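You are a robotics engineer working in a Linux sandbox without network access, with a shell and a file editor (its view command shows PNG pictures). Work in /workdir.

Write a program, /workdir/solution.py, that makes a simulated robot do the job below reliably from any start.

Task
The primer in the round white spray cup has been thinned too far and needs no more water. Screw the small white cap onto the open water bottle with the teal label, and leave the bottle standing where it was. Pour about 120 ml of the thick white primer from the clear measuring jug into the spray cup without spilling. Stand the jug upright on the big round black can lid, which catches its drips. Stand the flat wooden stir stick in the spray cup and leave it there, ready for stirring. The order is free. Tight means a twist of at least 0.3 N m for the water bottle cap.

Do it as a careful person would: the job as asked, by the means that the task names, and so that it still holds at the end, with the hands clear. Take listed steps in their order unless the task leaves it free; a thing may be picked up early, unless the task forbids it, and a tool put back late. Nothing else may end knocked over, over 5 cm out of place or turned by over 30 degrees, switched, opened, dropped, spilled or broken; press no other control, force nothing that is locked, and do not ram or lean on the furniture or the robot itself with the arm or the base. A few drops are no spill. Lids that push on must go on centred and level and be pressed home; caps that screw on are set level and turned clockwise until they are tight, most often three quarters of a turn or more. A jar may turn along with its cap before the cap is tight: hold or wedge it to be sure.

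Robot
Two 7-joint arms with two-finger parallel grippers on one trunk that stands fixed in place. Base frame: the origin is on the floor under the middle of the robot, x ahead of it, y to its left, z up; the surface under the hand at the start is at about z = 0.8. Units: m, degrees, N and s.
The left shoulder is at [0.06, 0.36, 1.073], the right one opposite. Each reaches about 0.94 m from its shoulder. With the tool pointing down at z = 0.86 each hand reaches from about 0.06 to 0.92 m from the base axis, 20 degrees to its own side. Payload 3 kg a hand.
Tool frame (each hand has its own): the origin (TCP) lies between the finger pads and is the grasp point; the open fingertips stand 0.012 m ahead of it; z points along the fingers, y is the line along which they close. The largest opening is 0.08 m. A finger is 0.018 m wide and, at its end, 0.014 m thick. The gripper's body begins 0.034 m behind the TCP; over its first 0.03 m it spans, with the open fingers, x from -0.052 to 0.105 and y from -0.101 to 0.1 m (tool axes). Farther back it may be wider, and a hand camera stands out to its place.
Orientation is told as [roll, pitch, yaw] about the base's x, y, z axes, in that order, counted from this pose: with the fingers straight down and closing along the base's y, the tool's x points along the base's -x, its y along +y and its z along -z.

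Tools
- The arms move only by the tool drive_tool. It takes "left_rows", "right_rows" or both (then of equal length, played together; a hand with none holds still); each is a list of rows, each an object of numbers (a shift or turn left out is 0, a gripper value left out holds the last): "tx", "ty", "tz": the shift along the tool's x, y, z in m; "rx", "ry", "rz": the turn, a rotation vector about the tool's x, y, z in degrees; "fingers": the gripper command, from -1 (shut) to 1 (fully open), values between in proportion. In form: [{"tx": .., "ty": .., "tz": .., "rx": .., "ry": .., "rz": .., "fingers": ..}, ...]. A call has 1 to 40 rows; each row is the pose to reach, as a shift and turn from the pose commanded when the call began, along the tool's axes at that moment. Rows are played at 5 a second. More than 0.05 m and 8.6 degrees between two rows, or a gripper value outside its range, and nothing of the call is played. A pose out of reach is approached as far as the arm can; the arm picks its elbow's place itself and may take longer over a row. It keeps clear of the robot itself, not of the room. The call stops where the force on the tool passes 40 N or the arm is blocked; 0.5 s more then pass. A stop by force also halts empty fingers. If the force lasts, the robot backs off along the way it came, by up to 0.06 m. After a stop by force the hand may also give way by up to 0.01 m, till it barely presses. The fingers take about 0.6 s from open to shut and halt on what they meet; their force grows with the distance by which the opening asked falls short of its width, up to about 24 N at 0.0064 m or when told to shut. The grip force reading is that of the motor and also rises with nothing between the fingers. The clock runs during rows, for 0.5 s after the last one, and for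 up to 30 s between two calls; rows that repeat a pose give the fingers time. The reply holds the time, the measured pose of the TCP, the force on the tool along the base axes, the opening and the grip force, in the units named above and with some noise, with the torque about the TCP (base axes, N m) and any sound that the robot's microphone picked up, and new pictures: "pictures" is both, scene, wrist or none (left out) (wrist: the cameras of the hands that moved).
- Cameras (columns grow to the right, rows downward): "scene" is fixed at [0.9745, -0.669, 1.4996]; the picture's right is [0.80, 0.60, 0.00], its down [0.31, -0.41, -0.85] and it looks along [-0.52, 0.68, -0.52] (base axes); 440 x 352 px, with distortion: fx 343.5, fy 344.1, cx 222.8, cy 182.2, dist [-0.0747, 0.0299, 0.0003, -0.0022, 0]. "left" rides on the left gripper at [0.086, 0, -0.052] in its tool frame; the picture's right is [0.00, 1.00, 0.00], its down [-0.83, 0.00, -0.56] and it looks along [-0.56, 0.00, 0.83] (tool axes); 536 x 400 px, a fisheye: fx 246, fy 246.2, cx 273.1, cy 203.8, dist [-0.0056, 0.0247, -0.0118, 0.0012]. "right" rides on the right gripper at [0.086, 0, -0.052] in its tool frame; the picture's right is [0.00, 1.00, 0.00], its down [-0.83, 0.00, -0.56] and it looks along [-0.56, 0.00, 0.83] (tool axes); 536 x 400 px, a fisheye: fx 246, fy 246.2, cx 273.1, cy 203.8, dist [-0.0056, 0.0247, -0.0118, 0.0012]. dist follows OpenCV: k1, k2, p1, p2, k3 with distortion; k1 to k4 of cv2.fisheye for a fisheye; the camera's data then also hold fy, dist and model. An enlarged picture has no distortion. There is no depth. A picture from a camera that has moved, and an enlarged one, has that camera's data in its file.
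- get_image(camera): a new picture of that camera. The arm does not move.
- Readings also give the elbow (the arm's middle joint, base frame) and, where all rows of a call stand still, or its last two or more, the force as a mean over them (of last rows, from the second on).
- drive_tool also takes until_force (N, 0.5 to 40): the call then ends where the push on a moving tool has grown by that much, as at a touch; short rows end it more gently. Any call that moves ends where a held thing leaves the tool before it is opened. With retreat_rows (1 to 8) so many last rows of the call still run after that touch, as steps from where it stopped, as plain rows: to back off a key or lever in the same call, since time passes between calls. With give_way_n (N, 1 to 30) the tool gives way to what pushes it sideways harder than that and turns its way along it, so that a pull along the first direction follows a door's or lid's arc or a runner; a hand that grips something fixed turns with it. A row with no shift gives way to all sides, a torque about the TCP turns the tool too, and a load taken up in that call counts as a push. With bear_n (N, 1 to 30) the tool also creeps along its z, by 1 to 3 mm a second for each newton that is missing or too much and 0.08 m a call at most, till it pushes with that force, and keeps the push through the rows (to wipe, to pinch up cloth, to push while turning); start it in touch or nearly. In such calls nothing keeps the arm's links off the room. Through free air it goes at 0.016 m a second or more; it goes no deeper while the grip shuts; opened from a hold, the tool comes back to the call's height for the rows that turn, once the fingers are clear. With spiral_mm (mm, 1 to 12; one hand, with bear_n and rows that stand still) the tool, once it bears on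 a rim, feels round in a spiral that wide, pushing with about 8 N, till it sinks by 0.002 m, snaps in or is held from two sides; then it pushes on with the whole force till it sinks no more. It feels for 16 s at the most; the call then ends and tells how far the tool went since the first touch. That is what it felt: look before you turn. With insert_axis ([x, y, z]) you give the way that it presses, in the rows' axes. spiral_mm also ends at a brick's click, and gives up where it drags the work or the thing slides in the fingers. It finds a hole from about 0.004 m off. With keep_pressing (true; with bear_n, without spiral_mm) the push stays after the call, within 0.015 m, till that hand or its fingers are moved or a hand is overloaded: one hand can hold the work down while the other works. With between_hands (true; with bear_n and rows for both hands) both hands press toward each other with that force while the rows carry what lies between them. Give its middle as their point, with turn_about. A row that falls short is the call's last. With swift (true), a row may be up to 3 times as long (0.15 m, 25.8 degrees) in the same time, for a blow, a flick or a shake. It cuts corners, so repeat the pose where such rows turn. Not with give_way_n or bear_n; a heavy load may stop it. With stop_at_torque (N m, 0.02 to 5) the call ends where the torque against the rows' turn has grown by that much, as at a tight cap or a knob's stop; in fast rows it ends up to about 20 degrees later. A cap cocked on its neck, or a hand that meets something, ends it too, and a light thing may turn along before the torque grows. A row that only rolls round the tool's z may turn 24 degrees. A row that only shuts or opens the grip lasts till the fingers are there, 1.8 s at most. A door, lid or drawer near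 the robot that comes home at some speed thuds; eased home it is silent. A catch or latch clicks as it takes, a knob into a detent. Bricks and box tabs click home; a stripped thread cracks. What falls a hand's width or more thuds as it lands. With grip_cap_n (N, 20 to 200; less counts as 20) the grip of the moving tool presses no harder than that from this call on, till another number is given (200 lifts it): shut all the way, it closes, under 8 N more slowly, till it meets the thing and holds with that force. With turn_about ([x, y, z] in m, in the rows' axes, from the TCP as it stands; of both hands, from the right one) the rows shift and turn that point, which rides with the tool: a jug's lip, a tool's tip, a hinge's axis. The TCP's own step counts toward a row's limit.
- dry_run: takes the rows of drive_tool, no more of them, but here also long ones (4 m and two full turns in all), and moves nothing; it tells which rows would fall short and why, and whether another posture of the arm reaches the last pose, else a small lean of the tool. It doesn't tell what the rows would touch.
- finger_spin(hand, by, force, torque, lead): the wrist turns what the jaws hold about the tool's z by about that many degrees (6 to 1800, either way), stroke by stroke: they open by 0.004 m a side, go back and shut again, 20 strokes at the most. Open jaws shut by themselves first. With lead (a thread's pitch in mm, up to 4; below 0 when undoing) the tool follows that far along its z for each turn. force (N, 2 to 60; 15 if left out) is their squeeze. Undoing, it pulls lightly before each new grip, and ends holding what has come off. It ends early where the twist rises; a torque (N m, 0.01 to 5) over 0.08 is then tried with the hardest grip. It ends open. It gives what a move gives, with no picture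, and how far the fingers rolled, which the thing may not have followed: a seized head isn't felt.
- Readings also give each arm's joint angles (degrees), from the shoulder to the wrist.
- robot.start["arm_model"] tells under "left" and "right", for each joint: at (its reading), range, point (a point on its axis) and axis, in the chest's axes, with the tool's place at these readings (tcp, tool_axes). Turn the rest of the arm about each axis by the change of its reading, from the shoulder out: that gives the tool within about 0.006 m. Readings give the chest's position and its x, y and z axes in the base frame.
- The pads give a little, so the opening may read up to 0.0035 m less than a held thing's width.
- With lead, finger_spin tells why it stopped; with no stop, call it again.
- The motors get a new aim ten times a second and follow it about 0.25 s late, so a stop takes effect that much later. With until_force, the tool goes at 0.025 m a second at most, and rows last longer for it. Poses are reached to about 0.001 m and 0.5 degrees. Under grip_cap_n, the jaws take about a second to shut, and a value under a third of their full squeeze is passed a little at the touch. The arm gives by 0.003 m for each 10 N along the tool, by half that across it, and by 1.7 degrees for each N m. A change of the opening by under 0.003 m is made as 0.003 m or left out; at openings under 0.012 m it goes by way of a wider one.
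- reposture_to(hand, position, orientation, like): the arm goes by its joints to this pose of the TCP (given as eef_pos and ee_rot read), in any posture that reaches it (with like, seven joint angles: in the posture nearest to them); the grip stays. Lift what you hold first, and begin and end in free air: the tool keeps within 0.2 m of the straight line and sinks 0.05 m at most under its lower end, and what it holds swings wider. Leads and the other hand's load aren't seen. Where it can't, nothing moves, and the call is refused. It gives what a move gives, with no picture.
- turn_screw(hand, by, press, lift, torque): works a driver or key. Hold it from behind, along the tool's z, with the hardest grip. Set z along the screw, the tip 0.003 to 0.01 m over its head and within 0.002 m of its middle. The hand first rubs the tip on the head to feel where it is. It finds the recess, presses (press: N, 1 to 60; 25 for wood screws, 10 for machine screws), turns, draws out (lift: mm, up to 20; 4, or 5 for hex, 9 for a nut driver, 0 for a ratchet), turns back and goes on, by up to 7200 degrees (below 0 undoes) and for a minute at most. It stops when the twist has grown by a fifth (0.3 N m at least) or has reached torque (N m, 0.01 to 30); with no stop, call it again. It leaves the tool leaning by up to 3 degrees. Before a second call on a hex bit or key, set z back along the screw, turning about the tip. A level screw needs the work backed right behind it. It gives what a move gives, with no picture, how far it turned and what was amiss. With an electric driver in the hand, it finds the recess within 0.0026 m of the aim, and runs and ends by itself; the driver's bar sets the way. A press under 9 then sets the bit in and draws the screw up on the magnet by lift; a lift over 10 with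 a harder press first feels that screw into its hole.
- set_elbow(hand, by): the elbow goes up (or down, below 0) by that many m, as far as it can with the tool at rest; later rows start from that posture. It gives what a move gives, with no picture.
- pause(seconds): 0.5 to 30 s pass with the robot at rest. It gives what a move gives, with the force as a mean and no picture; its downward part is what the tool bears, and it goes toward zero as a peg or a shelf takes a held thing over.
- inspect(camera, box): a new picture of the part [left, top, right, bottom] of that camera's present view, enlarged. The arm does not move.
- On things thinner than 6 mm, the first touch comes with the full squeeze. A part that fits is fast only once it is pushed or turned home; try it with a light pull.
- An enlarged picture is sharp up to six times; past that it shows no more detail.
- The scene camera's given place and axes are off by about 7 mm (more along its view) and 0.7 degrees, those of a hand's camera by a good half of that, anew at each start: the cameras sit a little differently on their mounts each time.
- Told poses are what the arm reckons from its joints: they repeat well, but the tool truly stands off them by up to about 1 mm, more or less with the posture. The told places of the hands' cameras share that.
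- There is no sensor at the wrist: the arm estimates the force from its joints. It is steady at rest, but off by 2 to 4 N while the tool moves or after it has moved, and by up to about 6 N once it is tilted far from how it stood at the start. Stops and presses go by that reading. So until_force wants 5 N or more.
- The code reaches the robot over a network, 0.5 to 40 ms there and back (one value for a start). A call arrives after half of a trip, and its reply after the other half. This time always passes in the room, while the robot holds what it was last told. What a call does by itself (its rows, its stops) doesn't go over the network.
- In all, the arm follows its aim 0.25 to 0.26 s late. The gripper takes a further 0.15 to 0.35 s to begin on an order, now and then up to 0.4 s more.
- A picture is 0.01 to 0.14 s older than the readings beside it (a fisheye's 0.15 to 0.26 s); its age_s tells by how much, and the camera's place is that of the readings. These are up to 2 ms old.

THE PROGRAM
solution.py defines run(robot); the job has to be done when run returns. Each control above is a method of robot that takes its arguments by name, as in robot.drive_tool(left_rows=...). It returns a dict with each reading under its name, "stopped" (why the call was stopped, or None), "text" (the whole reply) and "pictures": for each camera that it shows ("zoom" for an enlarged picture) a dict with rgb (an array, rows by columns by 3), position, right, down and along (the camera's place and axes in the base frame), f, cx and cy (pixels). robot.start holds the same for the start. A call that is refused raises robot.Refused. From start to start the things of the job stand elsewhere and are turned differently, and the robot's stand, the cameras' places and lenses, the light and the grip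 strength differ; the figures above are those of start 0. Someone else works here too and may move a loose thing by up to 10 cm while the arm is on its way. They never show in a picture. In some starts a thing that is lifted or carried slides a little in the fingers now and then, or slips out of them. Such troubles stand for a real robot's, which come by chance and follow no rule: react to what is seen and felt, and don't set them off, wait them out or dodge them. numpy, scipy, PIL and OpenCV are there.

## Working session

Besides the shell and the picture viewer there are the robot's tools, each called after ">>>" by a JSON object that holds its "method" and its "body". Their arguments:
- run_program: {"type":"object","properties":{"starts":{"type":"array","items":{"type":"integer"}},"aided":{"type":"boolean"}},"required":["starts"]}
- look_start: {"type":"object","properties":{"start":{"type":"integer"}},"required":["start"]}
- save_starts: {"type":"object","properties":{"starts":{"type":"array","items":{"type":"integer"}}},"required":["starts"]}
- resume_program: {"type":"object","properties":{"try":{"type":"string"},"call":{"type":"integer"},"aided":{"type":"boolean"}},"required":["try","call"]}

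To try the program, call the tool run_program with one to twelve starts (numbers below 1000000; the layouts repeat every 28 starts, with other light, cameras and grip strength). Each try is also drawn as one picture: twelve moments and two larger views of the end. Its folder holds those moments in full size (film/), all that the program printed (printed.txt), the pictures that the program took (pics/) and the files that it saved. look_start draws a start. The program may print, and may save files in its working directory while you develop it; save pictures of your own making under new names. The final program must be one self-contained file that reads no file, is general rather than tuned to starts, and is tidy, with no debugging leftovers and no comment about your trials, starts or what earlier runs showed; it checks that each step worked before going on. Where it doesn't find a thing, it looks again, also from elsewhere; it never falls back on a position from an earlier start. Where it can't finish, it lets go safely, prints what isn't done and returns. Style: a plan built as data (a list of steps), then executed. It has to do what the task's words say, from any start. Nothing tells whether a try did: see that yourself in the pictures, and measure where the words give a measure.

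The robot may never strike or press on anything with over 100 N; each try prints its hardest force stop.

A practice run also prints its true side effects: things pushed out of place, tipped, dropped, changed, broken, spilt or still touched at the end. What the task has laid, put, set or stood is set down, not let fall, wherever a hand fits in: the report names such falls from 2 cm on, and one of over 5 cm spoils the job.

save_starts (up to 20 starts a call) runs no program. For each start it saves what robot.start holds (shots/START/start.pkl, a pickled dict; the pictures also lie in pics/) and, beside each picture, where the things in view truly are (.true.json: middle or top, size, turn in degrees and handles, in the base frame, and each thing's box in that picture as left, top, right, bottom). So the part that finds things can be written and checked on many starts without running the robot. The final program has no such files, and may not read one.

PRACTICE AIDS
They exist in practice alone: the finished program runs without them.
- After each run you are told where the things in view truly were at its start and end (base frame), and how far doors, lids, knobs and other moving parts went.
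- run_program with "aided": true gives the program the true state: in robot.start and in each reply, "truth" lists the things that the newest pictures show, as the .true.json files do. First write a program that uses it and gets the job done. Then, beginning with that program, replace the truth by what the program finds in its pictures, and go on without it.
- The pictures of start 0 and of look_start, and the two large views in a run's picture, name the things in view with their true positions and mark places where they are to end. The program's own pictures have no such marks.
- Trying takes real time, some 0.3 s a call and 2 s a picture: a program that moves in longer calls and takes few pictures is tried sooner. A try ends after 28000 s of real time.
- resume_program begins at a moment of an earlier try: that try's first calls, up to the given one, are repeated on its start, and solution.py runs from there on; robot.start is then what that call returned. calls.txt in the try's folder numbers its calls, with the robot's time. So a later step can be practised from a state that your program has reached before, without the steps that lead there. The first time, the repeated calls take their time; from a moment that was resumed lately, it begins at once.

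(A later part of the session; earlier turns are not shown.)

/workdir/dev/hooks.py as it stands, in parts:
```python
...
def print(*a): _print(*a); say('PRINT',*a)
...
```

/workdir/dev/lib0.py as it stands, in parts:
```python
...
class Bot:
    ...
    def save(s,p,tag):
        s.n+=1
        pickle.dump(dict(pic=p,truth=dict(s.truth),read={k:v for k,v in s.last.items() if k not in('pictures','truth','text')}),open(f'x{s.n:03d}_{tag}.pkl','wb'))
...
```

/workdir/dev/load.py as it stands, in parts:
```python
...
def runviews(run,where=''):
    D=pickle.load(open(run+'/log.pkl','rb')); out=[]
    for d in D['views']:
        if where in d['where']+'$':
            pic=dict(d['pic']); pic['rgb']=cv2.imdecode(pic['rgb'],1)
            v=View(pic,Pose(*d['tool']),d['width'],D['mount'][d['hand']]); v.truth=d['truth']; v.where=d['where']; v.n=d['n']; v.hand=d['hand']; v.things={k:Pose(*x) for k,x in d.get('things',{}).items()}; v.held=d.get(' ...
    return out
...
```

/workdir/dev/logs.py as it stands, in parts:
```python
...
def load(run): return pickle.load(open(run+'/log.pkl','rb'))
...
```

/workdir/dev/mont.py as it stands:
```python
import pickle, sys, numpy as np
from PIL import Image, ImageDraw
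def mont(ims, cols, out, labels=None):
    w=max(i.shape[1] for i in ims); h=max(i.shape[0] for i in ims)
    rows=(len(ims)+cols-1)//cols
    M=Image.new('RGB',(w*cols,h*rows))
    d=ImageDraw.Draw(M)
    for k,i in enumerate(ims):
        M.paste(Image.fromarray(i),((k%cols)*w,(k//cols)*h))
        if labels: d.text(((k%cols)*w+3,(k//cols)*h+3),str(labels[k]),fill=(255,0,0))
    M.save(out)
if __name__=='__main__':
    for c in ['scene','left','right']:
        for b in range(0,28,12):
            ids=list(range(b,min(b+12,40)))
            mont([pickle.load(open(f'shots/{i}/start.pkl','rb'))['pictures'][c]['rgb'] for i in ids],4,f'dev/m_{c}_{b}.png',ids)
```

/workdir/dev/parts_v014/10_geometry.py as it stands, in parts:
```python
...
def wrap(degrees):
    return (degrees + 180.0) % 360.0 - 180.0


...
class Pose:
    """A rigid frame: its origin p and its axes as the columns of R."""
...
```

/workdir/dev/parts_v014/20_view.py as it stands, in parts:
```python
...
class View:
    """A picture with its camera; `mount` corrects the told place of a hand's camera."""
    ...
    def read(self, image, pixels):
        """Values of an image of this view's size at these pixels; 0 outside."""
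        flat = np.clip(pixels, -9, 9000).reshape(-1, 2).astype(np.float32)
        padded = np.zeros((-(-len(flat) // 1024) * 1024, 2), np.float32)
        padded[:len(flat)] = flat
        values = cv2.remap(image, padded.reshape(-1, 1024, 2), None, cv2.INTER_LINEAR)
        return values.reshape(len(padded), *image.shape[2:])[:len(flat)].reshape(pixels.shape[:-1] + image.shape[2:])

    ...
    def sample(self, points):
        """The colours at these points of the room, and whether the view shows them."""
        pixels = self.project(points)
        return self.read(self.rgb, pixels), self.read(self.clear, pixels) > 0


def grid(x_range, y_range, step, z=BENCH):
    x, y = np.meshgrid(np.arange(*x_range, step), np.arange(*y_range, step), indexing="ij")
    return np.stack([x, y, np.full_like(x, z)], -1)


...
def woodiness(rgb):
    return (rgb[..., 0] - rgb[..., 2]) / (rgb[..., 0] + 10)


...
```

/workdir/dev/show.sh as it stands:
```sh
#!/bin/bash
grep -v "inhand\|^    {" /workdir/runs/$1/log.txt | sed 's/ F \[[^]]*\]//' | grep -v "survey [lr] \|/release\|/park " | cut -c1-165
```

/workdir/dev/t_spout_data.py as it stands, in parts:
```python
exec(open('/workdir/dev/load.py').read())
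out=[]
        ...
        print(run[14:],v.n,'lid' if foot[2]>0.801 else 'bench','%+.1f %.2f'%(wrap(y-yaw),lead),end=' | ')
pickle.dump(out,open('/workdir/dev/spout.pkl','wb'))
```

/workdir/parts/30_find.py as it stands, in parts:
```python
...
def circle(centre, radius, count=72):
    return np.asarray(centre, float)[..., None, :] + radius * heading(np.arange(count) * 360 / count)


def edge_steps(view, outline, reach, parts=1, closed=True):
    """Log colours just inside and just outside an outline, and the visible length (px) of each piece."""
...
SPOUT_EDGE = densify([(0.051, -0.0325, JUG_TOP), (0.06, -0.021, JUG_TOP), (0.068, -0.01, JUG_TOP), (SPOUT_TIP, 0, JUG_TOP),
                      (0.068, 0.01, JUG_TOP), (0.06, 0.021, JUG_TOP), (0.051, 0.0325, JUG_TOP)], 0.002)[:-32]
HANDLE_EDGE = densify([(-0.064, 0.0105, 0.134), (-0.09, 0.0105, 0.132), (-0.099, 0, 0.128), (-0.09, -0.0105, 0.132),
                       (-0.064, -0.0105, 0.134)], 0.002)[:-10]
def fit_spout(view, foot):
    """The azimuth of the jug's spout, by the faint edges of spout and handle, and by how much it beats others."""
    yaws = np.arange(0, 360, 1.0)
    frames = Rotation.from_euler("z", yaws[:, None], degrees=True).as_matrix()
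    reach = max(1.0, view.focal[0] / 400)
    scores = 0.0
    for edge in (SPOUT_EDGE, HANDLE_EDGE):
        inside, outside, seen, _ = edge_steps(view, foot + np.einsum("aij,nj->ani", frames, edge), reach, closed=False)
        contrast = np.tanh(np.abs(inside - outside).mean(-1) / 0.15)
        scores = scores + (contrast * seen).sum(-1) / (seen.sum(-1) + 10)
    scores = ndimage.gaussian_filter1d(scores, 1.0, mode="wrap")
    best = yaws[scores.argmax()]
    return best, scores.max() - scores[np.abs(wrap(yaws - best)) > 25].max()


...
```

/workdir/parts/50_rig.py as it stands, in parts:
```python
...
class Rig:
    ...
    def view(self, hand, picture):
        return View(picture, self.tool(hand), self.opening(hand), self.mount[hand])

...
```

```bash
cd /workdir; cat > dev/t_spout.py <<'E'
exec(open('/workdir/dev/load.py').read())
D=pickle.load(open('/workdir/dev/spout.pkl','rb'))
V=[]
for d in D:
    pic=dict(d['v']['pic']); pic['rgb']=d['rgb']
    V.append((View(pic,Pose(*d['v']['tool']),d['v']['opening']),d))
def variant(view,foot,mode,hp):
    yaws = np.arange(0, 360, 1.0)
    frames = Rotation.from_euler("z", yaws[:, None], degrees=True).as_matrix()
    reach = max(1.0, view.focal[0] / 400)
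    scores = 0.0
    for edge in (SPOUT_EDGE, HANDLE_EDGE):
        inside, outside, seen, _ = edge_steps(view, foot + np.einsum("aij,nj->ani", frames, edge), reach, closed=False)
        if mode=='abs': contrast = np.tanh(np.abs(inside - outside).mean(-1) / 0.15)
        elif mode=='abs.08': contrast = np.tanh(np.abs(inside - outside).mean(-1) / 0.08)
        elif mode=='coh': contrast = np.tanh(np.abs(ndimage.uniform_filter1d(np.tanh((inside - outside)/0.15),9,axis=1)).mean(-1)/0.7)
        elif mode=='paler': contrast = np.tanh((inside-outside)[...,2]/0.12)
        elif mode=='paler2': contrast = np.tanh((inside-outside).mean(-1)/0.12)
        scores = scores + (contrast * seen).sum(-1) / (seen.sum(-1) + 10)
    scores = ndimage.gaussian_filter1d(scores, 1.0, mode="wrap")
    if hp: scores = scores - ndimage.median_filter(scores, hp, mode="wrap")
    best = yaws[scores.argmax()]
    return best, scores.max() - scores[np.abs(wrap(yaws - best)) > 25].max(), scores.max()
for mode in ('abs','abs.08','coh','paler','paler2'):
    for hp in (0,21,41):
        R=np.array([variant(v,d['found'],mode,hp) for v,d in V]); e=np.abs(wrap(R[:,0]-[d['yaw'] for v,d in V]))
        k=np.argsort(R[:,1])[:4]
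        print(mode,hp,'wrong',(e>4).sum(),'lead',np.percentile(R[:,1],[0,5,25,50]).round(2),'ratio',np.percentile(R[:,1]/R[:,2],[0,5,25,50]).round(2),[V[i][1]['run'] for i in k])
E
python dev/t_spout.py
```

```text
abs 0 wrong 0 lead [0.03 0.2  0.31 0.41] ratio [0.04 0.21 0.32 0.41] ['016_start63', '016_start63', '014_start45', '014_start45']
abs 21 wrong 4 lead [0.01 0.08 0.2  0.26] ratio [0.05 0.27 0.5  0.63] ['016_start63', '016_start63', '016_start71', '016_start61']
abs 41 wrong 1 lead [0.01 0.09 0.24 0.31] ratio [0.03 0.26 0.48 0.61] ['014_start45', '016_start63', '016_start63', '014_start45']
abs.08 0 wrong 0 lead [0.14 0.26 0.4  0.5 ] ratio [0.13 0.21 0.31 0.37] ['016_start63', '014_start45', '016_start63', '014_start45']
abs.08 21 wrong 1 lead [0.   0.11 0.28 0.33] ratio [0.02 0.37 0.58 0.64] ['014_start45', '016_start63', '014_start45', '016_start61']
abs.08 41 wrong 0 lead [0.1  0.19 0.34 0.4 ] ratio [0.21 0.38 0.56 0.64] ['016_start63', '014_start45', '016_start61', '014_start45']
coh 0 wrong 0 lead [0.06 0.13 0.25 0.31] ratio [0.1  0.19 0.31 0.4 ] ['014_start43', '016_start63', '014_start45', '016_start63']
coh 21 wrong 0 lead [0.03 0.08 0.19 0.25] ratio [0.11 0.3  0.5  0.58] ['016_start61', '013_start27', '014_start45', '014_start43']
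coh 41 wrong 0 lead [0.05 0.11 0.21 0.3 ] ratio [0.11 0.35 0.49 0.61] ['016_start61', '016_start61', '014_start43', '012_start13']
paler 0 wrong 9 lead [0.   0.01 0.16 0.29] ratio [0.01 0.06 0.41 0.5 ] ['010_start5', '013_start27', '014_start35', '013_start27']
paler 21 wrong 22 lead [0.   0.03 0.11 0.19] ratio [0.01 0.07 0.28 0.43] ['012_start12', '014_start35', '014_start30', '012_start24']
paler 41 wrong 16 lead [0.   0.03 0.09 0.22] ratio [0.01 0.07 0.25 0.43] ['014_start43', '014_start28', '012_start16', '014_start30']
paler2 0 wrong 42 lead [0.   0.01 0.04 0.11] ratio [0.01 0.04 0.17 0.32] ['014_start28', '016_start60', '016_start76', '016_start76']
paler2 21 wrong 59 lead [0.   0.01 0.04 0.11] ratio [0.   0.03 0.15 0.33] ['014_start30', '016_start76', '014_start45', '016_start56']
paler2 41 wrong 61 lead [0.   0.01 0.04 0.11] ratio [0.   0.03 0.15 0.3 ] ['014_start43', '014_start39', '016_start56', '016_start60']
```

```bash
cd /workdir; cat > dev/t_spout.py <<'E'
exec(open('/workdir/dev/load.py').read())
D=pickle.load(open('/workdir/dev/spout.pkl','rb'))
V=[]
for d in D:
    pic=dict(d['v']['pic']); pic['rgb']=d['rgb']
    V.append((View(pic,Pose(*d['v']['tool']),d['v']['opening']),d))
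print(V[0][0].focal,V[0][0].rgb.shape)
def variant(view,foot,s,rs,hp):
    yaws = np.arange(0, 360, 1.0)
    frames = Rotation.from_euler("z", yaws[:, None], degrees=True).as_matrix()
    reach = max(1.0, view.focal[0] / rs)
    scores = 0.0
    for edge in (SPOUT_EDGE, HANDLE_EDGE):
        inside, outside, seen, _ = edge_steps(view, foot + np.einsum("aij,nj->ani", frames, edge), reach, closed=False)
        contrast = np.tanh(np.abs(inside - outside).mean(-1) / s)
        scores = scores + (contrast * seen).sum(-1) / (seen.sum(-1) + 10)
    scores = ndimage.gaussian_filter1d(scores, 1.0, mode="wrap")
    if hp: scores = scores - hp*ndimage.median_filter(scores, 61, mode="wrap")
    best = yaws[scores.argmax()]
    return best, scores.max() - scores[np.abs(wrap(yaws - best)) > 25].max(), scores.max()
for s in (0.08,0.055,0.04):
  for rs in (400,280,200):
    for hp in (0,0.5):
        R=np.array([variant(v,d['found'],s,rs,hp) for v,d in V]); e=np.abs(wrap(R[:,0]-[d['yaw'] for v,d in V]))
        k=np.argsort(R[:,1])[:4]
        print(s,rs,hp,'wrong',(e>4).sum(),'lead',np.percentile(R[:,1],[0,5,25,50]).round(2),[V[i][1]['run'][-2:] for i in k])
E
python dev/t_spout.py
```

```text
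[527.8 527.8] (536, 536, 3)
0.08 400 0 wrong 0 lead [0.14 0.26 0.4  0.5 ] ['63', '45', '63', '45']
0.08 400 0.5 wrong 0 lead [0.16 0.26 0.4  0.48] ['45', '63', '63', '45']
0.08 280 0 wrong 0 lead [0.16 0.24 0.39 0.49] ['63', '43', '71', '71']
0.08 280 0.5 wrong 0 lead [0.19 0.25 0.38 0.46] ['43', '63', '63', '45']
0.08 200 0 wrong 0 lead [0.08 0.2  0.32 0.42] ['43', '71', '71', '43']
0.08 200 0.5 wrong 0 lead [0.14 0.22 0.35 0.41] ['43', '34', '13', '35']
0.055 400 0 wrong 0 lead [0.16 0.28 0.42 0.52] ['45', '63', '43', '45']
0.055 400 0.5 wrong 0 lead [0.13 0.29 0.42 0.49] ['45', '45', '63', '43']
0.055 280 0 wrong 0 lead [0.13 0.23 0.38 0.49] ['43', '71', '63', '71']
0.055 280 0.5 wrong 0 lead [0.18 0.29 0.38 0.46] ['43', '45', '45', '63']
0.055 200 0 wrong 0 lead [0.04 0.21 0.33 0.4 ] ['43', '71', '71', '43']
0.055 200 0.5 wrong 0 lead [0.13 0.24 0.33 0.39] ['43', '13', '31', '35']
0.04 400 0 wrong 0 lead [0.15 0.27 0.39 0.48] ['45', '43', '45', '63']
0.04 400 0.5 wrong 0 lead [0.13 0.28 0.4  0.48] ['45', '45', '43', '63']
0.04 280 0 wrong 0 lead [0.11 0.22 0.33 0.43] ['43', '71', '45', '43']
0.04 280 0.5 wrong 0 lead [0.16 0.28 0.35 0.42] ['43', '45', '45', '43']
0.04 200 0 wrong 0 lead [0.02 0.19 0.29 0.35] ['43', '71', '43', '43']
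0.04 200 0.5 wrong 0 lead [0.11 0.21 0.29 0.35] ['43', '13', '31', '34']
```

```bash
cd /workdir; grep -n "STOP" runs/016_start63/log.txt | cut -c1-330; cat runs/016_start63/printed.txt | tail -12 | cut -c1-200; grep -h "STOP" runs/016_*/log.txt | sed 's/.*STOP//' | sed 's/[0-9.]\+/N/g' | sort | uniq -c
```

```text
47:37 120s stand_jug/lower r [0.3894 0.2733 0.9415] w 0.0042 F [2.2, 0.0, -5.8] q [ 38  36  30  94 -34  49  43] STOP stopped in row 19 (right hand): the force on the tool changed by as much as was asked; the commanded pose now  
334:268 701s hold_bottle l [ 0.4398 -0.2206  0.9055] w 0.054 F [-2.1, 0.0, 2.2] q [   4   56   49   97   50   52 -127] STOP stopped in row 3 (left hand): the held thing left the tool; the commanded pose is now the measured one 
344:274 711s seat_cap/lower r [ 0.436  -0.2243  1.0141] w 0.0281 F [0.3, -1.2, -2.2] q [  4 -22  16 150   8  52 -51] STOP stopped in row 10 (left hand): the force on the tool passed its limit at 40 N (the readings are from after the 
353:280 760s tighten r [ 0.4369 -0.224   1.005 ] w 0.0454 F [1.2, -0.1, -0.8] q [ -2 -22  22 150  10  51 -16] STOP the twist at the wrist rose to the torque asked for 
394:312 827s stand_stick/lower l [ 0.8245 -0.1168  1.0101] w 0.0268 F [0.2, 1.1, 0.0] q [  25   58   18   60 -128   43  -58] STOP stopped in row 12 (left hand): the force on the tool changed by as much as was asked; the commanded pose now l 
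stand the jug on the can lid: the jug's spout cannot be made out
stand the jug on the can lid: the jug's spout cannot be made out
stand the jug on the can lid: the jug's spout cannot be made out
stand the jug on the can lid: the jug's spout cannot be made out
stand the jug on the can lid: the jug's spout cannot be made out
stand the jug on the can lid: the jug's spout cannot be made out
screw the cap onto the water bottle: the cap is not where it was
NOT DONE: pour about 120 ml of primer into the spray cup
NOT DONE: stand the jug on the can lid
done: screw the cap onto the water bottle
done: stand the stir stick in the spray cup
calls 321 clock 848.1 real 2766
     14  stopped in row N (left hand): the force on the tool changed by as much as was asked; the commanded pose now l 
      1  stopped in row N (left hand): the force on the tool changed by as much as was asked; the commanded pose now li 
      1  stopped in row N (left hand): the force on the tool passed its limit at N N (the readings are from after the 
      5  stopped in row N (left hand): the held thing left the tool; the commanded pose is now the measured one 
      3  stopped in row N (right hand): it sank and bears again, or is held from two sides; the commanded pose is now t 
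     21  stopped in row N (right hand): the force on the tool changed by as much as was asked; the commanded pose now  
      1  stopped in row N (right hand): the force on the tool changed by as much as was asked; the commanded pose now l 
      1  stopped in row N (right hand): the held thing left the tool; the commanded pose is now the measured one HEARD thud
     12  the twist at the wrist rose to the torque asked for 
```

```bash
cd /workdir; cat dev/t_pour.py; python dev/t_pour.py 012 013 014 016
```

```text
exec(open('/workdir/dev/load.py').read())
def tool_of(r,h): return Pose(r[h+'_eef_pos'],Rotation.from_euler('xyz',r[h+'_ee_rot'],degrees=True).as_matrix()@DOWN)
if __name__=='__main__':
 for run in sorted(sum([glob.glob('runs/'+a+'*') for a in sys.argv[1:]],[])):
    D=pickle.load(open(run+'/log.pkl','rb')); L=D['log']
    V=runviews(run,'examine_jug$'); lv=[]
    for v in V:
        t=v.truth['measuring jug']; foot=at(np.array(t['centre'])-0.0145*heading(t['yaw']),0.808 if t['centre'][2]>0.877 else 0.8)
        f,h,q=fit_primer(v,Pose(foot)); lv.append((v.hand[0],millilitres(h),q))
    k=0
    for i,c in enumerate(L):
        if c['name']=='pause' and c['args']['seconds']>=10:
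            d=[x for x in D['views'] if x['n']>i and x['held']][0]; hand=list(d['held'])[0]; _,gp,gR=d['held'][hand]
            d0=[x for x in D['views'] if x['n']<i and 'jug' in x['things']][-1]; grip=Pose(*d0['things']['jug']).inverse()@Pose(gp,gR)
            jug=tool_of(c['read'],hand)@grip.inverse(); tilt=np.degrees(np.arccos(jug.R[2,2])); t=c['truth']['measuring jug']
            side=np.degrees(np.arcsin(jug.R[2,1]))
            cen=jug.inverse()@np.array(t['centre'])
            print(run[5:],hand[0],'around %.0f lean %.0f'%(wrap(azimuth(grip.p)-180),np.degrees(np.arcsin(grip.R[2,0]))),'tilt meas %.2f true %s'%(tilt,t['tilt']),'c',np.round(1000*(cen-[-0.0145,0,0.0725]),1),
               '%s %.0f(%.2f) -> %s %.0f(%.2f)'%(*lv[k],*lv[k+1]),'excess %.0f'%(kept_at(tilt)-lv[k+1][1]),'F',c['read'][hand+'_grasp_force'],c['read'][hand+'_width']); k+=1
012_start12 l around -26 lean 0 tilt meas 64.75 true 64 c [ 0.6  1.7 -5.8] l 408(1.00) -> l 271(1.00) excess 19 F 32.4 0.003
012_start13 l around -26 lean -22 tilt meas 65.35 true 65 c [-2.5  0.3  0.2] l 391(1.00) -> l 263(1.00) excess 14 F 35.7 0.0046
012_start15 r around 26 lean -22 tilt meas 68.50 true 68 c [-1.2 -1.2 -0.3] l 332(0.95) -> l 213(1.00) excess 4 F 40.7 0.0047
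012_start16 r around -26 lean -22 tilt meas 70.37 true 70 c [-1.1  0.6 -0.4] r 296(1.00) -> l 194(1.00) excess -10 F 28.6 0.0049
012_start16 r around -27 lean -22 tilt meas 70.50 true 70 c [-0.9  0.5  1.1] l 194(1.00) -> l 192(1.00) excess -10 F 29.1 0.0046
012_start17 l around 26 lean 0 tilt meas 66.89 true 67 c [-1.1  0.4 -1.1] l 363(1.00) -> l 229(1.00) excess 18 F 42.6 0.0044
012_start18 r around 27 lean 0 tilt meas 69.22 true 69 c [-0.6 -2.1 -0.5] l 318(1.00) -> l 197(1.00) excess 7 F 42.2 0.0028
012_start19 l around 26 lean 0 tilt meas 67.95 true 68 c [-0.5 -1.1  0.2] r 349(1.00) -> l 215(1.00) excess 12 F 27.3 0.0043
012_start20 l around 26 lean -0 tilt meas 69.86 true 70 c [-0.8 -1.4 -0. ] l 304(1.00) -> l 181(1.00) excess 12 F 31.0 0.0045
012_start22 l around -26 lean 0 tilt meas 66.75 true 67 c [-2.3  1.5 -0.4] l 371(1.00) -> l 230(1.00) excess 21 F 42.5 0.0046
012_start23 l around -25 lean -12 tilt meas 67.04 true 67 c [ 0.2 -0.1 -3.1] l 362(1.00) -> l 235(1.00) excess 9 F 29.3 0.0047
012_start24 l around 26 lean -22 tilt meas 69.38 true 69 c [-0.9 -0.7 -0.1] l 320(1.00) -> l 193(0.99) excess 8 F 28.8 0.005
012_start25 r around -26 lean -12 tilt meas 70.64 true 70 c [-0.7  1.7 -1. ] l 297(1.00) -> l 188(1.00) excess -8 F 45.2 0.0042
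013_start26 r around -36 lean 22 tilt meas 66.12 true 66 c [-1.1  0.2  0.4] l 372(0.96) -> l 258(0.99) excess 4 F 43.1 0.0034
013_start27 l around 26 lean -22 tilt meas 70.92 true 71 c [-1.2 -0.4  0.2] l 296(1.00) -> l 172(1.00) excess 3 F 31.1 0.0048
014_start28 l around -37 lean 22 tilt meas 65.47 true 65 c [-1.5  0.6  0.1] l 385(1.00) -> l 269(0.99) excess 6 F 35.9 0.0031
014_start30 r around -26 lean -22 tilt meas 65.07 true 64 c [-1.5  0.7 -0.2] l 394(0.88) -> l 276(1.00) excess 7 F 24.0 0.0047
014_start31 l around 26 lean 0 tilt meas 67.41 true 67 c [ 0.4 -1.4  0.1] l 345(1.00) -> l 216(1.00) excess 22 F 26.2 0.0046
014_start33 l around -27 lean 0 tilt meas 64.75 true 65 c [-0.8  2.4 -0.6] l 399(1.00) -> l 268(0.99) excess 21 F 27.9 0.0045
014_start34 l around 26 lean -12 tilt meas 68.71 true 69 c [-1.4 -0.9  0.1] l 325(0.93) -> l 208(1.00) excess 5 F 33.9 0.0046
014_start35 r around 26 lean -12 tilt meas 68.28 true 68 c [-0.9 -1.3 -0.5] l 343(1.00) -> l 212(1.00) excess 9 F 35.3 0.0047
014_start36 l around 26 lean -0 tilt meas 65.12 true 64 c [-0.1 -0.5 -2.1] l 387(1.00) -> l 270(0.98) excess 12 F 21.7 0.0044
014_start38 l around -26 lean 0 tilt meas 70.10 true 70 c [-0.6  1.  -0.7] l 304(1.00) -> l 189(1.00) excess -0 F 29.0 0.0042
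014_start39 r around 27 lean 0 tilt meas 68.24 true 68 c [-0.6 -2.1 -0.4] l 327(1.00) -> l 221(1.00) excess 1 F 25.1 0.0046
014_start39 r around 26 lean -0 tilt meas 69.06 true 69 c [-1.1 -1.2  0.8] l 221(1.00) -> l 199(1.00) excess 8 F 24.7 0.0043
014_start43 r around 26 lean -22 tilt meas 68.78 true 68 c [-1.4  0.7 -2.1] l 330(0.99) -> l 332(1.00) excess -120 F 44.1 0.0035
014_start45 l around 26 lean 0 tilt meas 64.05 true 64 c [-0.7 -0.6  0.5] l 402(1.00) -> l 288(0.91) excess 16 F 43.4 0.0044
014_start52 l around 27 lean -22 tilt meas 64.92 true 65 c [-2.  -0.9 -0.4] l 397(1.00) -> l 276(0.99) excess 10 F 44.5 0.0047
016_start56 l around -37 lean 22 tilt meas 68.63 true 68 c [ 0.1 -0.3  0.7] l 339(1.00) -> l 217(1.00) excess -2 F 40.2 0.0035
016_start58 r around -26 lean -22 tilt meas 68.40 true 67 c [ 0.2  1.9 -3. ] l 344(1.00) -> l 232(1.00) excess -13 F 26.1 0.0047
016_start60 r around 27 lean -0 tilt meas 70.09 true 70 c [-0.  -1.7  0.2] l 308(1.00) -> l 186(1.00) excess 2 F 34.1 0.0044
016_start61 l around -27 lean -0 tilt meas 64.16 true 63 c [ 1.5  5.  -1.8] l 407(1.00) -> l 305(0.99) excess -4 F 28.1 0.0032
016_start61 l around 26 lean 0 tilt meas 64.92 true 65 c [ 0.3 -0.3  0.8] l 305(0.99) -> l 267(1.00) excess 19 F 27.7 0.0043
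016_start63 r around 26 lean -12 tilt meas 64.17 true 63 c [ 0.5 -2.1 -3.6] l 411(1.00) -> l 304(1.00) excess -2 F 35.7 0.0042
016_start71 r around 26 lean -22 tilt meas 69.12 true 69 c [-1.8  0.   0. ] l 323(1.00) -> l 213(1.00) excess -7 F 29.5 0.0048
016_start72 r around -26 lean -22 tilt meas 66.04 true 66 c [-1.8  1.  -0.6] l 376(1.00) -> l 261(1.00) excess 3 F 22.1 0.005
016_start73 l around 26 lean 0 tilt meas 64.55 true 64 c [-1.2 -0.8 -0.2] l 407(1.00) -> l 279(1.00) excess 14 F 32.7 0.0043
016_start75 l around 26 lean 0 tilt meas 68.05 true 68 c [-0.2 -1.1 -0.3] l 335(1.00) -> l 218(1.00) excess 7 F 39.1 0.0042
016_start76 l around 25 lean -0 tilt meas 68.07 true 66 c [ 1.6 -2.1 -2.6] l 335(1.00) -> l 246(1.00) excess -21 F 23.9 0.0029
016_start76 l around 26 lean -0 tilt meas 69.29 true 69 c [-0.2 -1.3  1.4] l 246(1.00) -> l 190(1.00) excess 13 F 24.0 0.0043
016_start80 l around 26 lean -22 tilt meas 69.75 true 69 c [-1.1 -0.  -0.3] l 313(1.00) -> l 194(1.00) excess 1 F 30.7 0.0048
016_start81 r around -26 lean -12 tilt meas 64.91 true 64 c [-0.9  0.7 -0.3] l 394(1.00) -> l 274(0.99) excess 13 F 30.4 0.0045
```

```bash
cd /workdir; sed -n 322,358p runs/016_start63/log.txt | cut -c1-260; python - <<'E'
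import pickle
L=pickle.load(open('/workdir/runs/016_start63/log.pkl','rb'))['log']
for i in range(264,281):
    r=L[i]['read']
    if 'left_eef_pos' in r: print(i+1,L[i]['name'],L[i]['where'],r['left_eef_pos'],r['left_ft_force'],r['left_width'],r['left_grasp_force'],'|',r['right_eef_pos'],r['right_ft_force'],L[i]['truth']['water bottle']['centre'],L[i]['truth']['water bottle']['tilt'])
print(L[273]['read']['text'][:700])
print(L[267]['read']['text'][:400])
E
```

```text
  inhand cap [-2  0  8] t0
261 682s hold_bottle/park r [ 0.3406 -0.541   1.2408] w 0.0291 F [1.1, 1.2, -0.2] q [-24 -40  -6 130  -4  90 -28]  
  inhand cap [-1  0  8] t0
263 690s hold_bottle l [ 0.4733 -0.1739  0.9045] w 0.08 F [-2.3, -0.6, 0.5] q [  52   45  -20   95   90   90 -138]  
  inhand cap [-1  0  8] t0
265 694s hold_bottle/examine_neck/hover r [ 0.5034 -0.2248  1.048 ] w 0.0289 F [0.5, -1.0, -1.0] q [ -9  -3  24 123   6  77  12]  
  inhand cap [-1  1 11] t19
  ~ fit_round examine_neck fitted cap 0.32
  ~ fit_neck examine_neck 0.89
  = examine_neck bottle +0.3,-0.6 
267 699s hold_bottle l [ 0.44   -0.2205  0.905 ] w 0.08 F [-2.2, 0.2, 0.3] q [   4   56   49   97   50   52 -127]  
  inhand cap [-1  1 11] t19
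268 701s hold_bottle l [ 0.4398 -0.2206  0.9055] w 0.054 F [-2.1, 0.0, 2.2] q [   4   56   49   97   50   52 -127] STOP stopped in row 3 (left hand): the held thing left the tool; the commanded pose is now the measured one 
  inhand cap [-1  1 11] t19
270 702s hold_bottle/examine_neck/hover r [ 0.503  -0.2245  1.049 ] w 0.0289 F [0.7, -0.9, -1.6] q [ -9  -3  24 123   6  78  12]  
  inhand cap [-1  1 10] t19
  ~ fit_round examine_neck fitted cap 0.05
  ~ fit_neck examine_neck 0.51
  = examine_neck bottle -1.2,-0.0 
  ~ fit_held_cap held_cap [-1.6 -0.  16.7] 0.45 proud 38.1
273 708s seat_cap r [ 0.436  -0.2236  1.0275] w 0.0289 F [0.6, -0.1, -0.5] q [  4 -24  16 149   8  54 -51]  
  inhand cap [-1  1 15] t2
274 711s seat_cap/lower r [ 0.436  -0.2243  1.0141] w 0.0281 F [0.3, -1.2, -2.2] q [  4 -22  16 150   8  52 -51] STOP stopped in row 10 (left hand): the force on the tool passed its limit at 40 N (the readings are from after the 
  inhand cap [-2  0 14] t0
275 728s seat_cap r [ 0.4353 -0.2243  1.0135] w 0.0279 F [2.9, -3.9, 6.6] q [  4 -22  15 150   8  51 -50]  
  inhand cap [-1  0 15] t0
  ~ fit_held_cap held_cap [-2.9 -0.3 21.7] 0.91 proud -2.4
277 729s seat_cap r [ 0.4337 -0.2239  1.0095] w 0.042 F [-0.4, -1.0, -1.5] q [  5 -22  15 151   8  51 -51]  
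  inhand cap [-2 -3 10] t0
278 730s tighten l [ 0.4397 -0.2206  0.9046] w 0.0528 F [-2.8, 0.1, 0.7] q [   4   56   49   97   50   52 -127]  
279 731s tighten r [ 0.4354 -0.224   1.0072] w 0.042 F [-0.4, -0.6, -1.0] q [  4 -22  16 151   7  50 -50]  
280 760s tighten r [ 0.4369 -0.224   1.005 ] w 0.0454 F [1.2, -0.1, -0.8] q [ -2 -22  22 150  10  51 -16] STOP the twist at the wrist rose to the torque asked for 
    {'stopped': 'the twist at the wrist rose to the torque asked for', 'clock': 760.5, 'stops so far': '1, the hardest at 40 N', 'fingers rolled': 251.0, 'strokes': 4} 31.3
  MOVED cap [0.437, -0.224, 0.999] y-89.0 -> [0.437, -0.224, 0.997] y6.0 t0
281 763s tighten r [ 0.4365 -0.2238  1.0954] w 0.0454 F [1.4, -1.3, -2.7] q [ -1 -28  19 142  10  66 -16]  
282 765s tighten/park r [ 0.3389 -0.5402  1.2394] w 0.0454 F [-0.2, 0.8, 0.8] q [-21 -41  -8 131  -5  90 -27]  
283 766s tighten/release l [ 0.44   -0.2205  0.9057] w 0.0564 F [-2.8, -0.3, 1.5] q [   4   56   49   97   50   52 -127]  
265 drive_tool hold_bottle/examine_neck/hover [0.4733, -0.1737, 0.9048] [-2.5, -0.4, -0.1] 0.08 0.0 | [0.5034, -0.2248, 1.048] [0.5, -1.0, -1.0] [0.437, -0.224, 0.899] 0
267 drive_tool hold_bottle [0.44, -0.2205, 0.905] [-2.2, 0.2, 0.3] 0.08 0.1 | [0.5032, -0.2247, 1.048] [0.6, -0.9, -1.0] [0.437, -0.224, 0.899] 0
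268 drive_tool hold_bottle [0.4398, -0.2206, 0.9055] [-2.1, 0.0, 2.2] 0.054 27.3 | [0.5032, -0.2247, 1.048] [0.5, -0.9, -1.0] [0.437, -0.224, 0.9] 0
270 drive_tool hold_bottle/examine_neck/hover [0.4398, -0.2205, 0.9055] [-2.5, 0.5, 2.5] 0.054 27.5 | [0.503, -0.2245, 1.049] [0.7, -0.9, -1.6] [0.437, -0.224, 0.9] 0
273 drive_tool seat_cap [0.4399, -0.2203, 0.9055] [-2.8, 0.9, 2.5] 0.054 27.5 | [0.436, -0.2236, 1.0275] [0.6, -0.1, -0.5] [0.437, -0.224, 0.9] 0
274 drive_tool seat_cap/lower [0.4395, -0.2201, 0.9053] [-2.7, 1.4, -0.1] 0.054 27.3 | [0.436, -0.2243, 1.0141] [0.3, -1.2, -2.2] [0.437, -0.224, 0.9] 0
275 drive_tool seat_cap [0.4389, -0.2202, 0.9047] [-5.4, 1.6, -2.1] 0.054 27.6 | [0.4353, -0.2243, 1.0135] [2.9, -3.9, 6.6] [0.436, -0.224, 0.9] 0
277 drive_tool seat_cap [0.4398, -0.2205, 0.9049] [-3.4, 0.0, -3.0] 0.054 27.3 | [0.4337, -0.2239, 1.0095] [-0.4, -1.0, -1.5] [0.437, -0.224, 0.9] 0
278 drive_tool tighten [0.4397, -0.2206, 0.9046] [-2.8, 0.1, 0.7] 0.0528 32.4 | [0.4337, -0.2239, 1.0095] [-0.3, -1.0, -1.5] [0.437, -0.224, 0.9] 0
279 drive_tool tighten [0.4397, -0.2206, 0.9046] [-2.6, 0.0, 0.6] 0.0528 32.3 | [0.4354, -0.224, 1.0072] [-0.4, -0.6, -1.0] [0.437, -0.224, 0.9] 0
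280 finger_spin tighten [0.4398, -0.2204, 0.9049] [-2.0, 1.7, 0.9] 0.0526 31.3 | [0.4369, -0.224, 1.005] [1.2, -0.1, -0.8] [0.437, -0.224, 0.9] 0
281 drive_tool tighten [0.4398, -0.2204, 0.9049] [-1.9, 1.0, 0.6] 0.0526 31.2 | [0.4365, -0.2238, 1.0954] [1.4, -1.3, -2.7] [0.437, -0.224, 0.9] 0
clock: 710.7
left_eef_pos: [0.4395, -0.2201, 0.9053]
left_ee_rot: [-0.6, -76.2, -126.7]
left_ft_force: [-2.7, 1.4, -0.1]
left_ft_torque: [-0.05, 0.43, -0.02]
left_width: 0.054
left_grasp_force: 27.3
left_joint angles: [4.0, 56.4, 48.8, 97.2, 50.4, 52.0, -127.4]
left_elbow: [0.348, 0.2782, 1.2031]
right_eef_pos: [0.436, -0.2243, 1.0141]
right_ee_rot: [0.2, 0.0, 64.8]
right_ft_force: [0.3, -1.2, -2.2]
right_ft_torque: [-0.02, 0.04, 0.14]
right_width: 0.0281
right_grasp_force: 36.3
right_joint angles: [3.9, -22.3, 15.9, 150.1, 7.8, 51.8, -51.0]
right_elbow: [0.012, -0.3409, 1.3951]
right joints allow a turn about the tool's z of: [210.0, -170.0]
chest position: [0.0001, -0.0001, 1.073]
chest ax
clock: 700.6
left_eef_pos: [0.4398, -0.2206, 0.9055]
left_ee_rot: [-0.6, -76.2, -126.6]
left_ft_force: [-2.1, 0.0, 2.2]
left_mean force: [-2.34, 0.24, 1.15]
left_ft_torque: [0.03, 0.28, -0.2]
left_width: 0.054
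left_grasp_force: 27.3
left_joint angles: [4.1, 56.4, 48.8, 97.1, 50.4, 52.0, -127.3]
left_elbow: [0.348, 0.2771, 1.202]
right_eef_pos: [0.5032, -0.2247, 1.048]
right_ee_rot: [0.0, 17.9, 0.1
```

```bash
cd /workdir; grep -n -B3 -A3 "held thing left" runs/016_start71/log.txt | grep -v inhand | cut -c1-260; for r in runs/01[46]_*; do grep -h "hold_bottle l" $r/log.txt | sed -n 3p | sed 's/ F .*\]//' | cut -c1-110; done
```

```text
122-  = examine_neck bottle +0.7,+1.0 
123-93 235s hold_bottle l [ 0.3719 -0.2295  0.905 ] w 0.0801 F [-0.6, 1.3, -0.2] q [  -1   68   61   97   24   55 -116]  
125:94 237s hold_bottle l [ 0.3721 -0.2297  0.9053] w 0.0574 F [-0.6, 0.8, -0.4] q [  -1   68   61   97   24   55 -116] STOP stopped in row 3 (left hand): the held thing left the tool; the commanded pose is now the measured one 
127:96 238s hold_bottle/examine_neck/hover r [ 0.4339 -0.2329  1.0489] w 0.0291 F [0.5, 0.0, -1.7] q [-15 -17  29 135  12  78   8] STOP stopped in row 3 (left hand): the held thing left the tool; the commanded pose is now the measured one 
129:PRINT screw the cap onto the water bottle: the right hand ended 0.000 m and 0 degrees off its goal: stopped in row 3 (left hand): the held thing left the tool; the commanded pose is now the measured one
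130-97 242s clear_hands r [ 0.3393 -0.5401  1.2393] w 0.0291 F [-0.3, 0.3, -1.4] q [-23 -40  -7 131  -4  90 -40]  
132-98 243s clear_hands/release l [ 0.3726 -0.2295  0.9055] w 0.0599 F [-0.4, -0.4, -0.4] q [  -1   68   61   97   24   55 -116]  
--
156-  = survey cup +4.1,-9.0 jug +2.5,-0.1 +0.0deg lid +0.6,+2.5 bottle +0.7,+1.0 stick +1.2,-1.0 -0.0deg can +62.7,-39.7 
157-111 291s clear_hands/put_down r [ 0.5231 -0.0479  0.9759] w 0.0291 F [0.0, -0.8, -1.1] q [-11  12  46 123 -11  49  41]  
159:112 292s clear_hands/put_down r [ 0.5215 -0.0483  0.8953] w 0.0 F [-0.1, -0.6, 0.2] q [ -6  21  40 125 -21  40  48] STOP stopped in row 6 (right hand): the held thing left the tool; the commanded pose is now the measured one HEARD thud
161-113 294s clear_hands/put_down/release r [ 0.5214 -0.0486  0.895 ] w 0.002 F [0.3, -0.7, -0.1] q [ -6  21  40 126 -21  40  48]  
--
205-  = examine_neck bottle +0.6,+0.9 
206-146 376s hold_bottle l [ 0.3712 -0.2301  0.9051] w 0.0798 F [-0.9, 0.8, -1.4] q [  -1   69   62   97   24   55 -116]  
208:147 377s hold_bottle l [ 0.3714 -0.2304  0.9054] w 0.0529 F [-0.8, 0.2, -1.4] q [  -1   69   62   97   24   55 -116] STOP stopped in row 3 (left hand): the held thing left the tool; the commanded pose is now the measured one 
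210-149 379s hold_bottle/examine_neck/hover r [ 0.4331 -0.2326  1.0489] w 0.0291 F [-0.9, 0.8, -0.8] q [-12 -16  26 135  11  77   8]  
88 209s hold_bottle l [ 0.3897 -0.2563  0.9053] w 0.0581  
156 320s hold_bottle l [ 0.3982 -0.1706  0.9054] w 0.0577  
68 161s hold_bottle l [ 0.5617 -0.0419  0.9052] w 0.0578  
88 200s hold_bottle l [ 0.3376 -0.229   0.905 ] w 0.0574  
71 183s hold_bottle l [ 0.5079 -0.0708  0.905 ] w 0.0575  
229 771s hold_bottle l [ 0.4397 -0.2202  0.9057] w 0.0577  
69 171s hold_bottle l [0.3972 0.0231 0.8901] w 0.058  
68 164s hold_bottle l [ 0.4399 -0.0994  0.905 ] w 0.0578  
108 286s hold_bottle l [ 0.3853 -0.2157  0.8899] w 0.0801  
115 283s hold_bottle l [ 0.3705 -0.2305  0.9051] w 0.0572  
87 199s hold_bottle l [ 0.341  -0.1976  0.9048] w 0.0574  
93 225s hold_bottle l [ 0.3891 -0.2576  0.9057] w 0.0575  
93 226s hold_bottle l [ 0.3961 -0.1726  0.9054] w 0.0582  
74 192s hold_bottle l [ 0.3436 -0.1167  0.89  ] w 0.08  
153 348s hold_bottle l [ 0.3309 -0.23    0.8903] w 0.0799  
268 701s hold_bottle l [ 0.4398 -0.2206  0.9055] w 0.054 STOP stopped in row 3 (left hand): the held thing lef
94 237s hold_bottle l [ 0.3721 -0.2297  0.9053] w 0.0574 STOP stopped in row 3 (left hand): the held thing lef
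73 178s hold_bottle l [ 0.3983 -0.4249  0.9051] w 0.0578  
93 223s hold_bottle l [ 0.3388 -0.1262  0.905 ] w 0.0574  
91 213s hold_bottle l [ 0.478  -0.3721  0.9052] w 0.0564 STOP stopped in row 2 (left hand): the held thing lef
129 312s hold_bottle l [ 0.4077 -0.1237  0.9054] w 0.0576  
92 220s hold_bottle l [ 0.3415 -0.1978  0.9052] w 0.0578  
94 233s hold_bottle l [ 0.5317 -0.2134  0.9054] w 0.0581  
```

```bash
cd /workdir; dev/show.sh 016_start61 | grep -n "cap\|PRINT" | cut -c1-170 | head -50; cat > dev/t_bare.py <<'E'
exec(open('/workdir/dev/load.py').read())
run=sys.argv[1]
vs=runviews(run,'survey$')[:8]
things=runviews(run,'examine_cap$')[0].things
P=grid((0.15,0.9),(-0.7,0.5),0.01)
M=np.zeros(P.shape[:2])
for i in range(P.shape[0]):
    for j in range(P.shape[1]):
        s=[v.sample(circle(P[i,j],0.035,16)) for v in vs]
        M[i,j]=np.mean(np.concatenate([woodiness(rgb)[seen]>0.15 for rgb,seen in s]+[[0]]))
G=grid((0.15,0.9),(-0.7,0.5),0.002)
L=[v.sample(G) for v in vs]
top=np.nanmedian([np.where(s[...,None],r,np.nan) for r,s in L],0); top=np.nan_to_num(top).astype(np.uint8)
m=cv2.resize((M*255).astype(np.uint8),top.shape[1::-1],interpolation=0); m=np.stack([m,m,np.where(m>0.7*255,0,m)],-1)
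Image.fromarray(np.vstack([top[::-1,::-1],m[::-1,::-1]])).save('/workdir/dev/v.png')
print({k:p.p[:2].round(3) for k,p in things.items()})
E
python dev/t_bare.py runs/016_start61 2>&1 | tail -1
```

```text
1:  ~ evidence cup 0.77 jug 0.70 lid 0.67 bottle 0.53 stick 0.85 cap 0.77 can 0.26
2:  = survey cup +0.4,-0.4 jug -2.1,+1.7 +99.0deg lid -0.6,+1.1 bottle -0.0,-1.6 stick -0.6,-0.1 -0.1deg cap -1.2,-3.1 can [ 0.961 -0.167] 
67:  ~ fit_round examine_neck fitted cap 0.14
71:95 248s take_cap/grasp_cap/examine_cap/hover r [ 0.4357 -0.3536  1.0445] w 0.0799 q [-25 -19  24 138   7  77  -6]  
72:  ~ fit_round examine_cap cap 0.92
73:  = examine_cap cap -1.1,+0.0 
74:  ~ plan cap right lean -25
75:99 255s take_cap/grasp_cap r [ 0.3704 -0.3497  0.8454] w 0.0461 q [-33  -2  29 159  25  44  20]  
76:  ~ refit confirm cap 0.78 1.0
77:101 257s take_cap/grasp_cap/take r [ 0.3692 -0.3498  0.8196] w 0.0461 q [-32   4  28 159  23  39  20]  
78:102 259s take_cap/grasp_cap/take r [ 0.3688 -0.3507  0.8149] w 0.0461 q [-32   5  28 159  22  38  21]  
79:103 260s take_cap/grasp_cap/take r [ 0.3692 -0.3509  0.815 ] w 0.0292 q [-32   5  28 158  22  38  21]  
80:104 262s take_cap/grasp_cap/take r [ 0.3692 -0.3502  0.8446] w 0.0292 q [-32  -1  28 159  24  45  21]  
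81:106 263s take_cap/put_down r [ 0.3695 -0.3511  0.8359] w 0.0292 q [-32   0  28 159  23  42  21]  
82:107 267s take_cap/put_down/lower r [ 0.3689 -0.3508  0.8154] w 0.0292 q [-32   5  28 158  22  39  21]  
83:115 280s take_cap/grasp_cap/examine_cap/hover r [ 0.4352 -0.3501  1.0432] w 0.0544 q [-27 -19  26 139   8  77  -6]  
84:  ~ fit_round examine_cap cap 0.92
85:  = examine_cap cap -0.7,-0.3 
86:  ~ plan cap right lean -25
87:119 287s take_cap/grasp_cap r [ 0.3674 -0.3517  0.8454] w 0.0464 q [-36  -2  32 159  24  45  20]  
88:  ~ refit confirm cap 0.79 0.9
89:121 289s take_cap/grasp_cap/take r [ 0.3684 -0.3516  0.8187] w 0.0464 q [-36   4  32 159  22  39  21]  
90:122 290s take_cap/grasp_cap/take r [ 0.3672 -0.3511  0.8157] w 0.0464 q [-36   5  32 159  22  38  20]  
91:123 292s take_cap/grasp_cap/take r [ 0.3673 -0.3511  0.8157] w 0.0292 q [-36   5  32 159  22  38  20]  
92:124 293s take_cap/grasp_cap/take r [ 0.3677 -0.3505  0.8455] w 0.0292 q [-36  -2  32 159  25  45  19]  
93:126 297s take_cap/put_down r [ 0.2674 -0.525   0.836 ] w 0.0292 q [-52  -4  13 163   5  45   1]  
94:127 301s take_cap/put_down/lower r [ 0.2673 -0.5245  0.8172] w 0.0292 q [-52   1  13 163   4  41   2]  
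95:135 313s take_cap/grasp_cap/examine_cap/hover r [ 0.3336 -0.5235  1.0439] w 0.054 q [-43 -30  16 150  -1  76 -30]  
96:  ~ fit_round examine_cap cap 0.91
97:  = examine_cap cap -1.0,-0.4 
98:  ~ plan cap right lean 0
99:139 319s take_cap/grasp_cap r [ 0.2672 -0.5268  0.8429] w 0.0461 q [-98 -56  88 172  83  57 -89]  
100:  ~ refit confirm cap 0.85 0.8
101:141 321s take_cap/grasp_cap/take r [ 0.2674 -0.5266  0.8172] w 0.0461 q [-104  -54   96  171   89   53  -92]  
102:142 322s take_cap/grasp_cap/take r [ 0.2671 -0.5263  0.8127] w 0.0461 q [-105  -53   98  171   90   53  -93]  
103:143 324s take_cap/grasp_cap/take r [ 0.2671 -0.5263  0.8127] w 0.0295 q [-105  -53   98  171   90   53  -93]  
104:144 326s take_cap/grasp_cap/take r [ 0.2669 -0.5264  0.8425] w 0.0295 q [-98 -55  88 172  83  56 -89]  
108:  ~ fit_round examine_neck fitted cap 0.14
114:  ~ fit_round examine_neck fitted cap -0.02
117:  ~ fit_held_cap held_cap [-1.   0.8 14.2] 0.94 proud 40.4
118:159 358s seat_cap r [ 0.3345 -0.2327  1.0269] w 0.0292 q [  7 -45  18 164  15  61 -57]  
119:160 361s seat_cap/lower r [ 0.3348 -0.2324  1.0133] w 0.0292 q [  7 -44  19 165  15  59 -57] STOP stopped in row 12 (right hand): the force on the tool changed by as
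120:161 367s seat_cap r [ 0.3345 -0.2343  1.0082] w 0.0292 q [  7 -44  18 166  15  57 -57] STOP stopped in row 3 (right hand): it sank and bears again, or is held from t
121:  ~ fit_held_cap held_cap [-1.9  1.  14.1] 0.96 proud -0.1
122:163 368s seat_cap r [ 0.3345 -0.2344  1.0082] w 0.0421 q [  7 -44  18 166  15  57 -57]  
126:  MOVED cap [0.335, -0.233, 0.999] y-35.0 -> [0.334, -0.232, 0.997] y59.0 t0
129:  ~ fit_round examine_neck fitted cap 0.87
155:PRINT done: pour about 120 ml of primer into the spray cup
156:PRINT done: stand the jug on the can lid
157:PRINT done: screw the cap onto the water bottle
{'cup': array([ 0.61 , -0.016]), 'lid': array([0.379, 0.181]), 'bottle': array([ 0.335, -0.233]), 'stick': array([0.224, 0.037]), 'cap': array([ 0.369, -0.353]), 'can': array([ 0.961, -0.167]), 'jug': array([0.383, 0.182])}
```

View /workdir/dev/v.png

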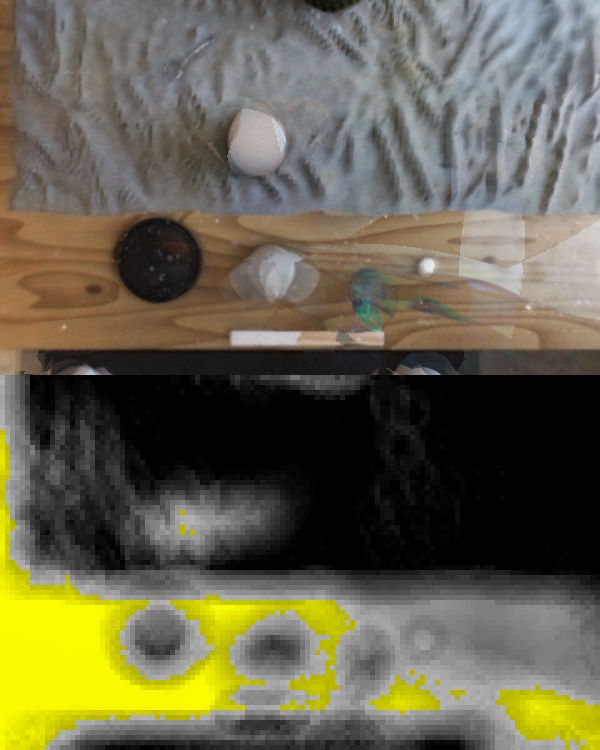

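```bash
cd /workdir; cat > dev/t_bare.py <<'E'
exec(open('/workdir/dev/load.py').read())
import warnings; warnings.simplefilter('ignore')
rows=[]
for run in sys.argv[1:]:
    vs=runviews('runs/016_start'+run,'survey$')[:8]
    P=grid((0.15,0.75),(-0.7,0.5),0.01)
    s=[v.sample(circle(P,0.035,16)) for v in vs]
    wood=sum(seen&(woodiness(rgb)>0.15) for rgb,seen in s); n=sum(seen for _,seen in s)
    M=(wood>0.25*n).mean(-1)>0.9
    G=grid((0.15,0.75),(-0.7,0.5),0.0025)
    L=[v.sample(G) for v in vs]
    top=np.nan_to_num(np.nanmedian([np.where(s[...,None],r,np.nan) for r,s in L],0))
    m=cv2.resize(M.astype(np.uint8),top.shape[1::-1],interpolation=0)>0
    top[m]=top[m]*0.6+np.array([0,100,0])
    rows.append(top.astype(np.uint8)[::-1,::-1])
Image.fromarray(np.vstack([np.hstack(rows[i:i+3]) for i in range(0,len(rows),3)])).save('/workdir/dev/v.png')
E
python dev/t_bare.py 61 73 58 63 56 71 75 76 80 81 60 72 2>&1 | tail -1
```

```text
(no output)
```

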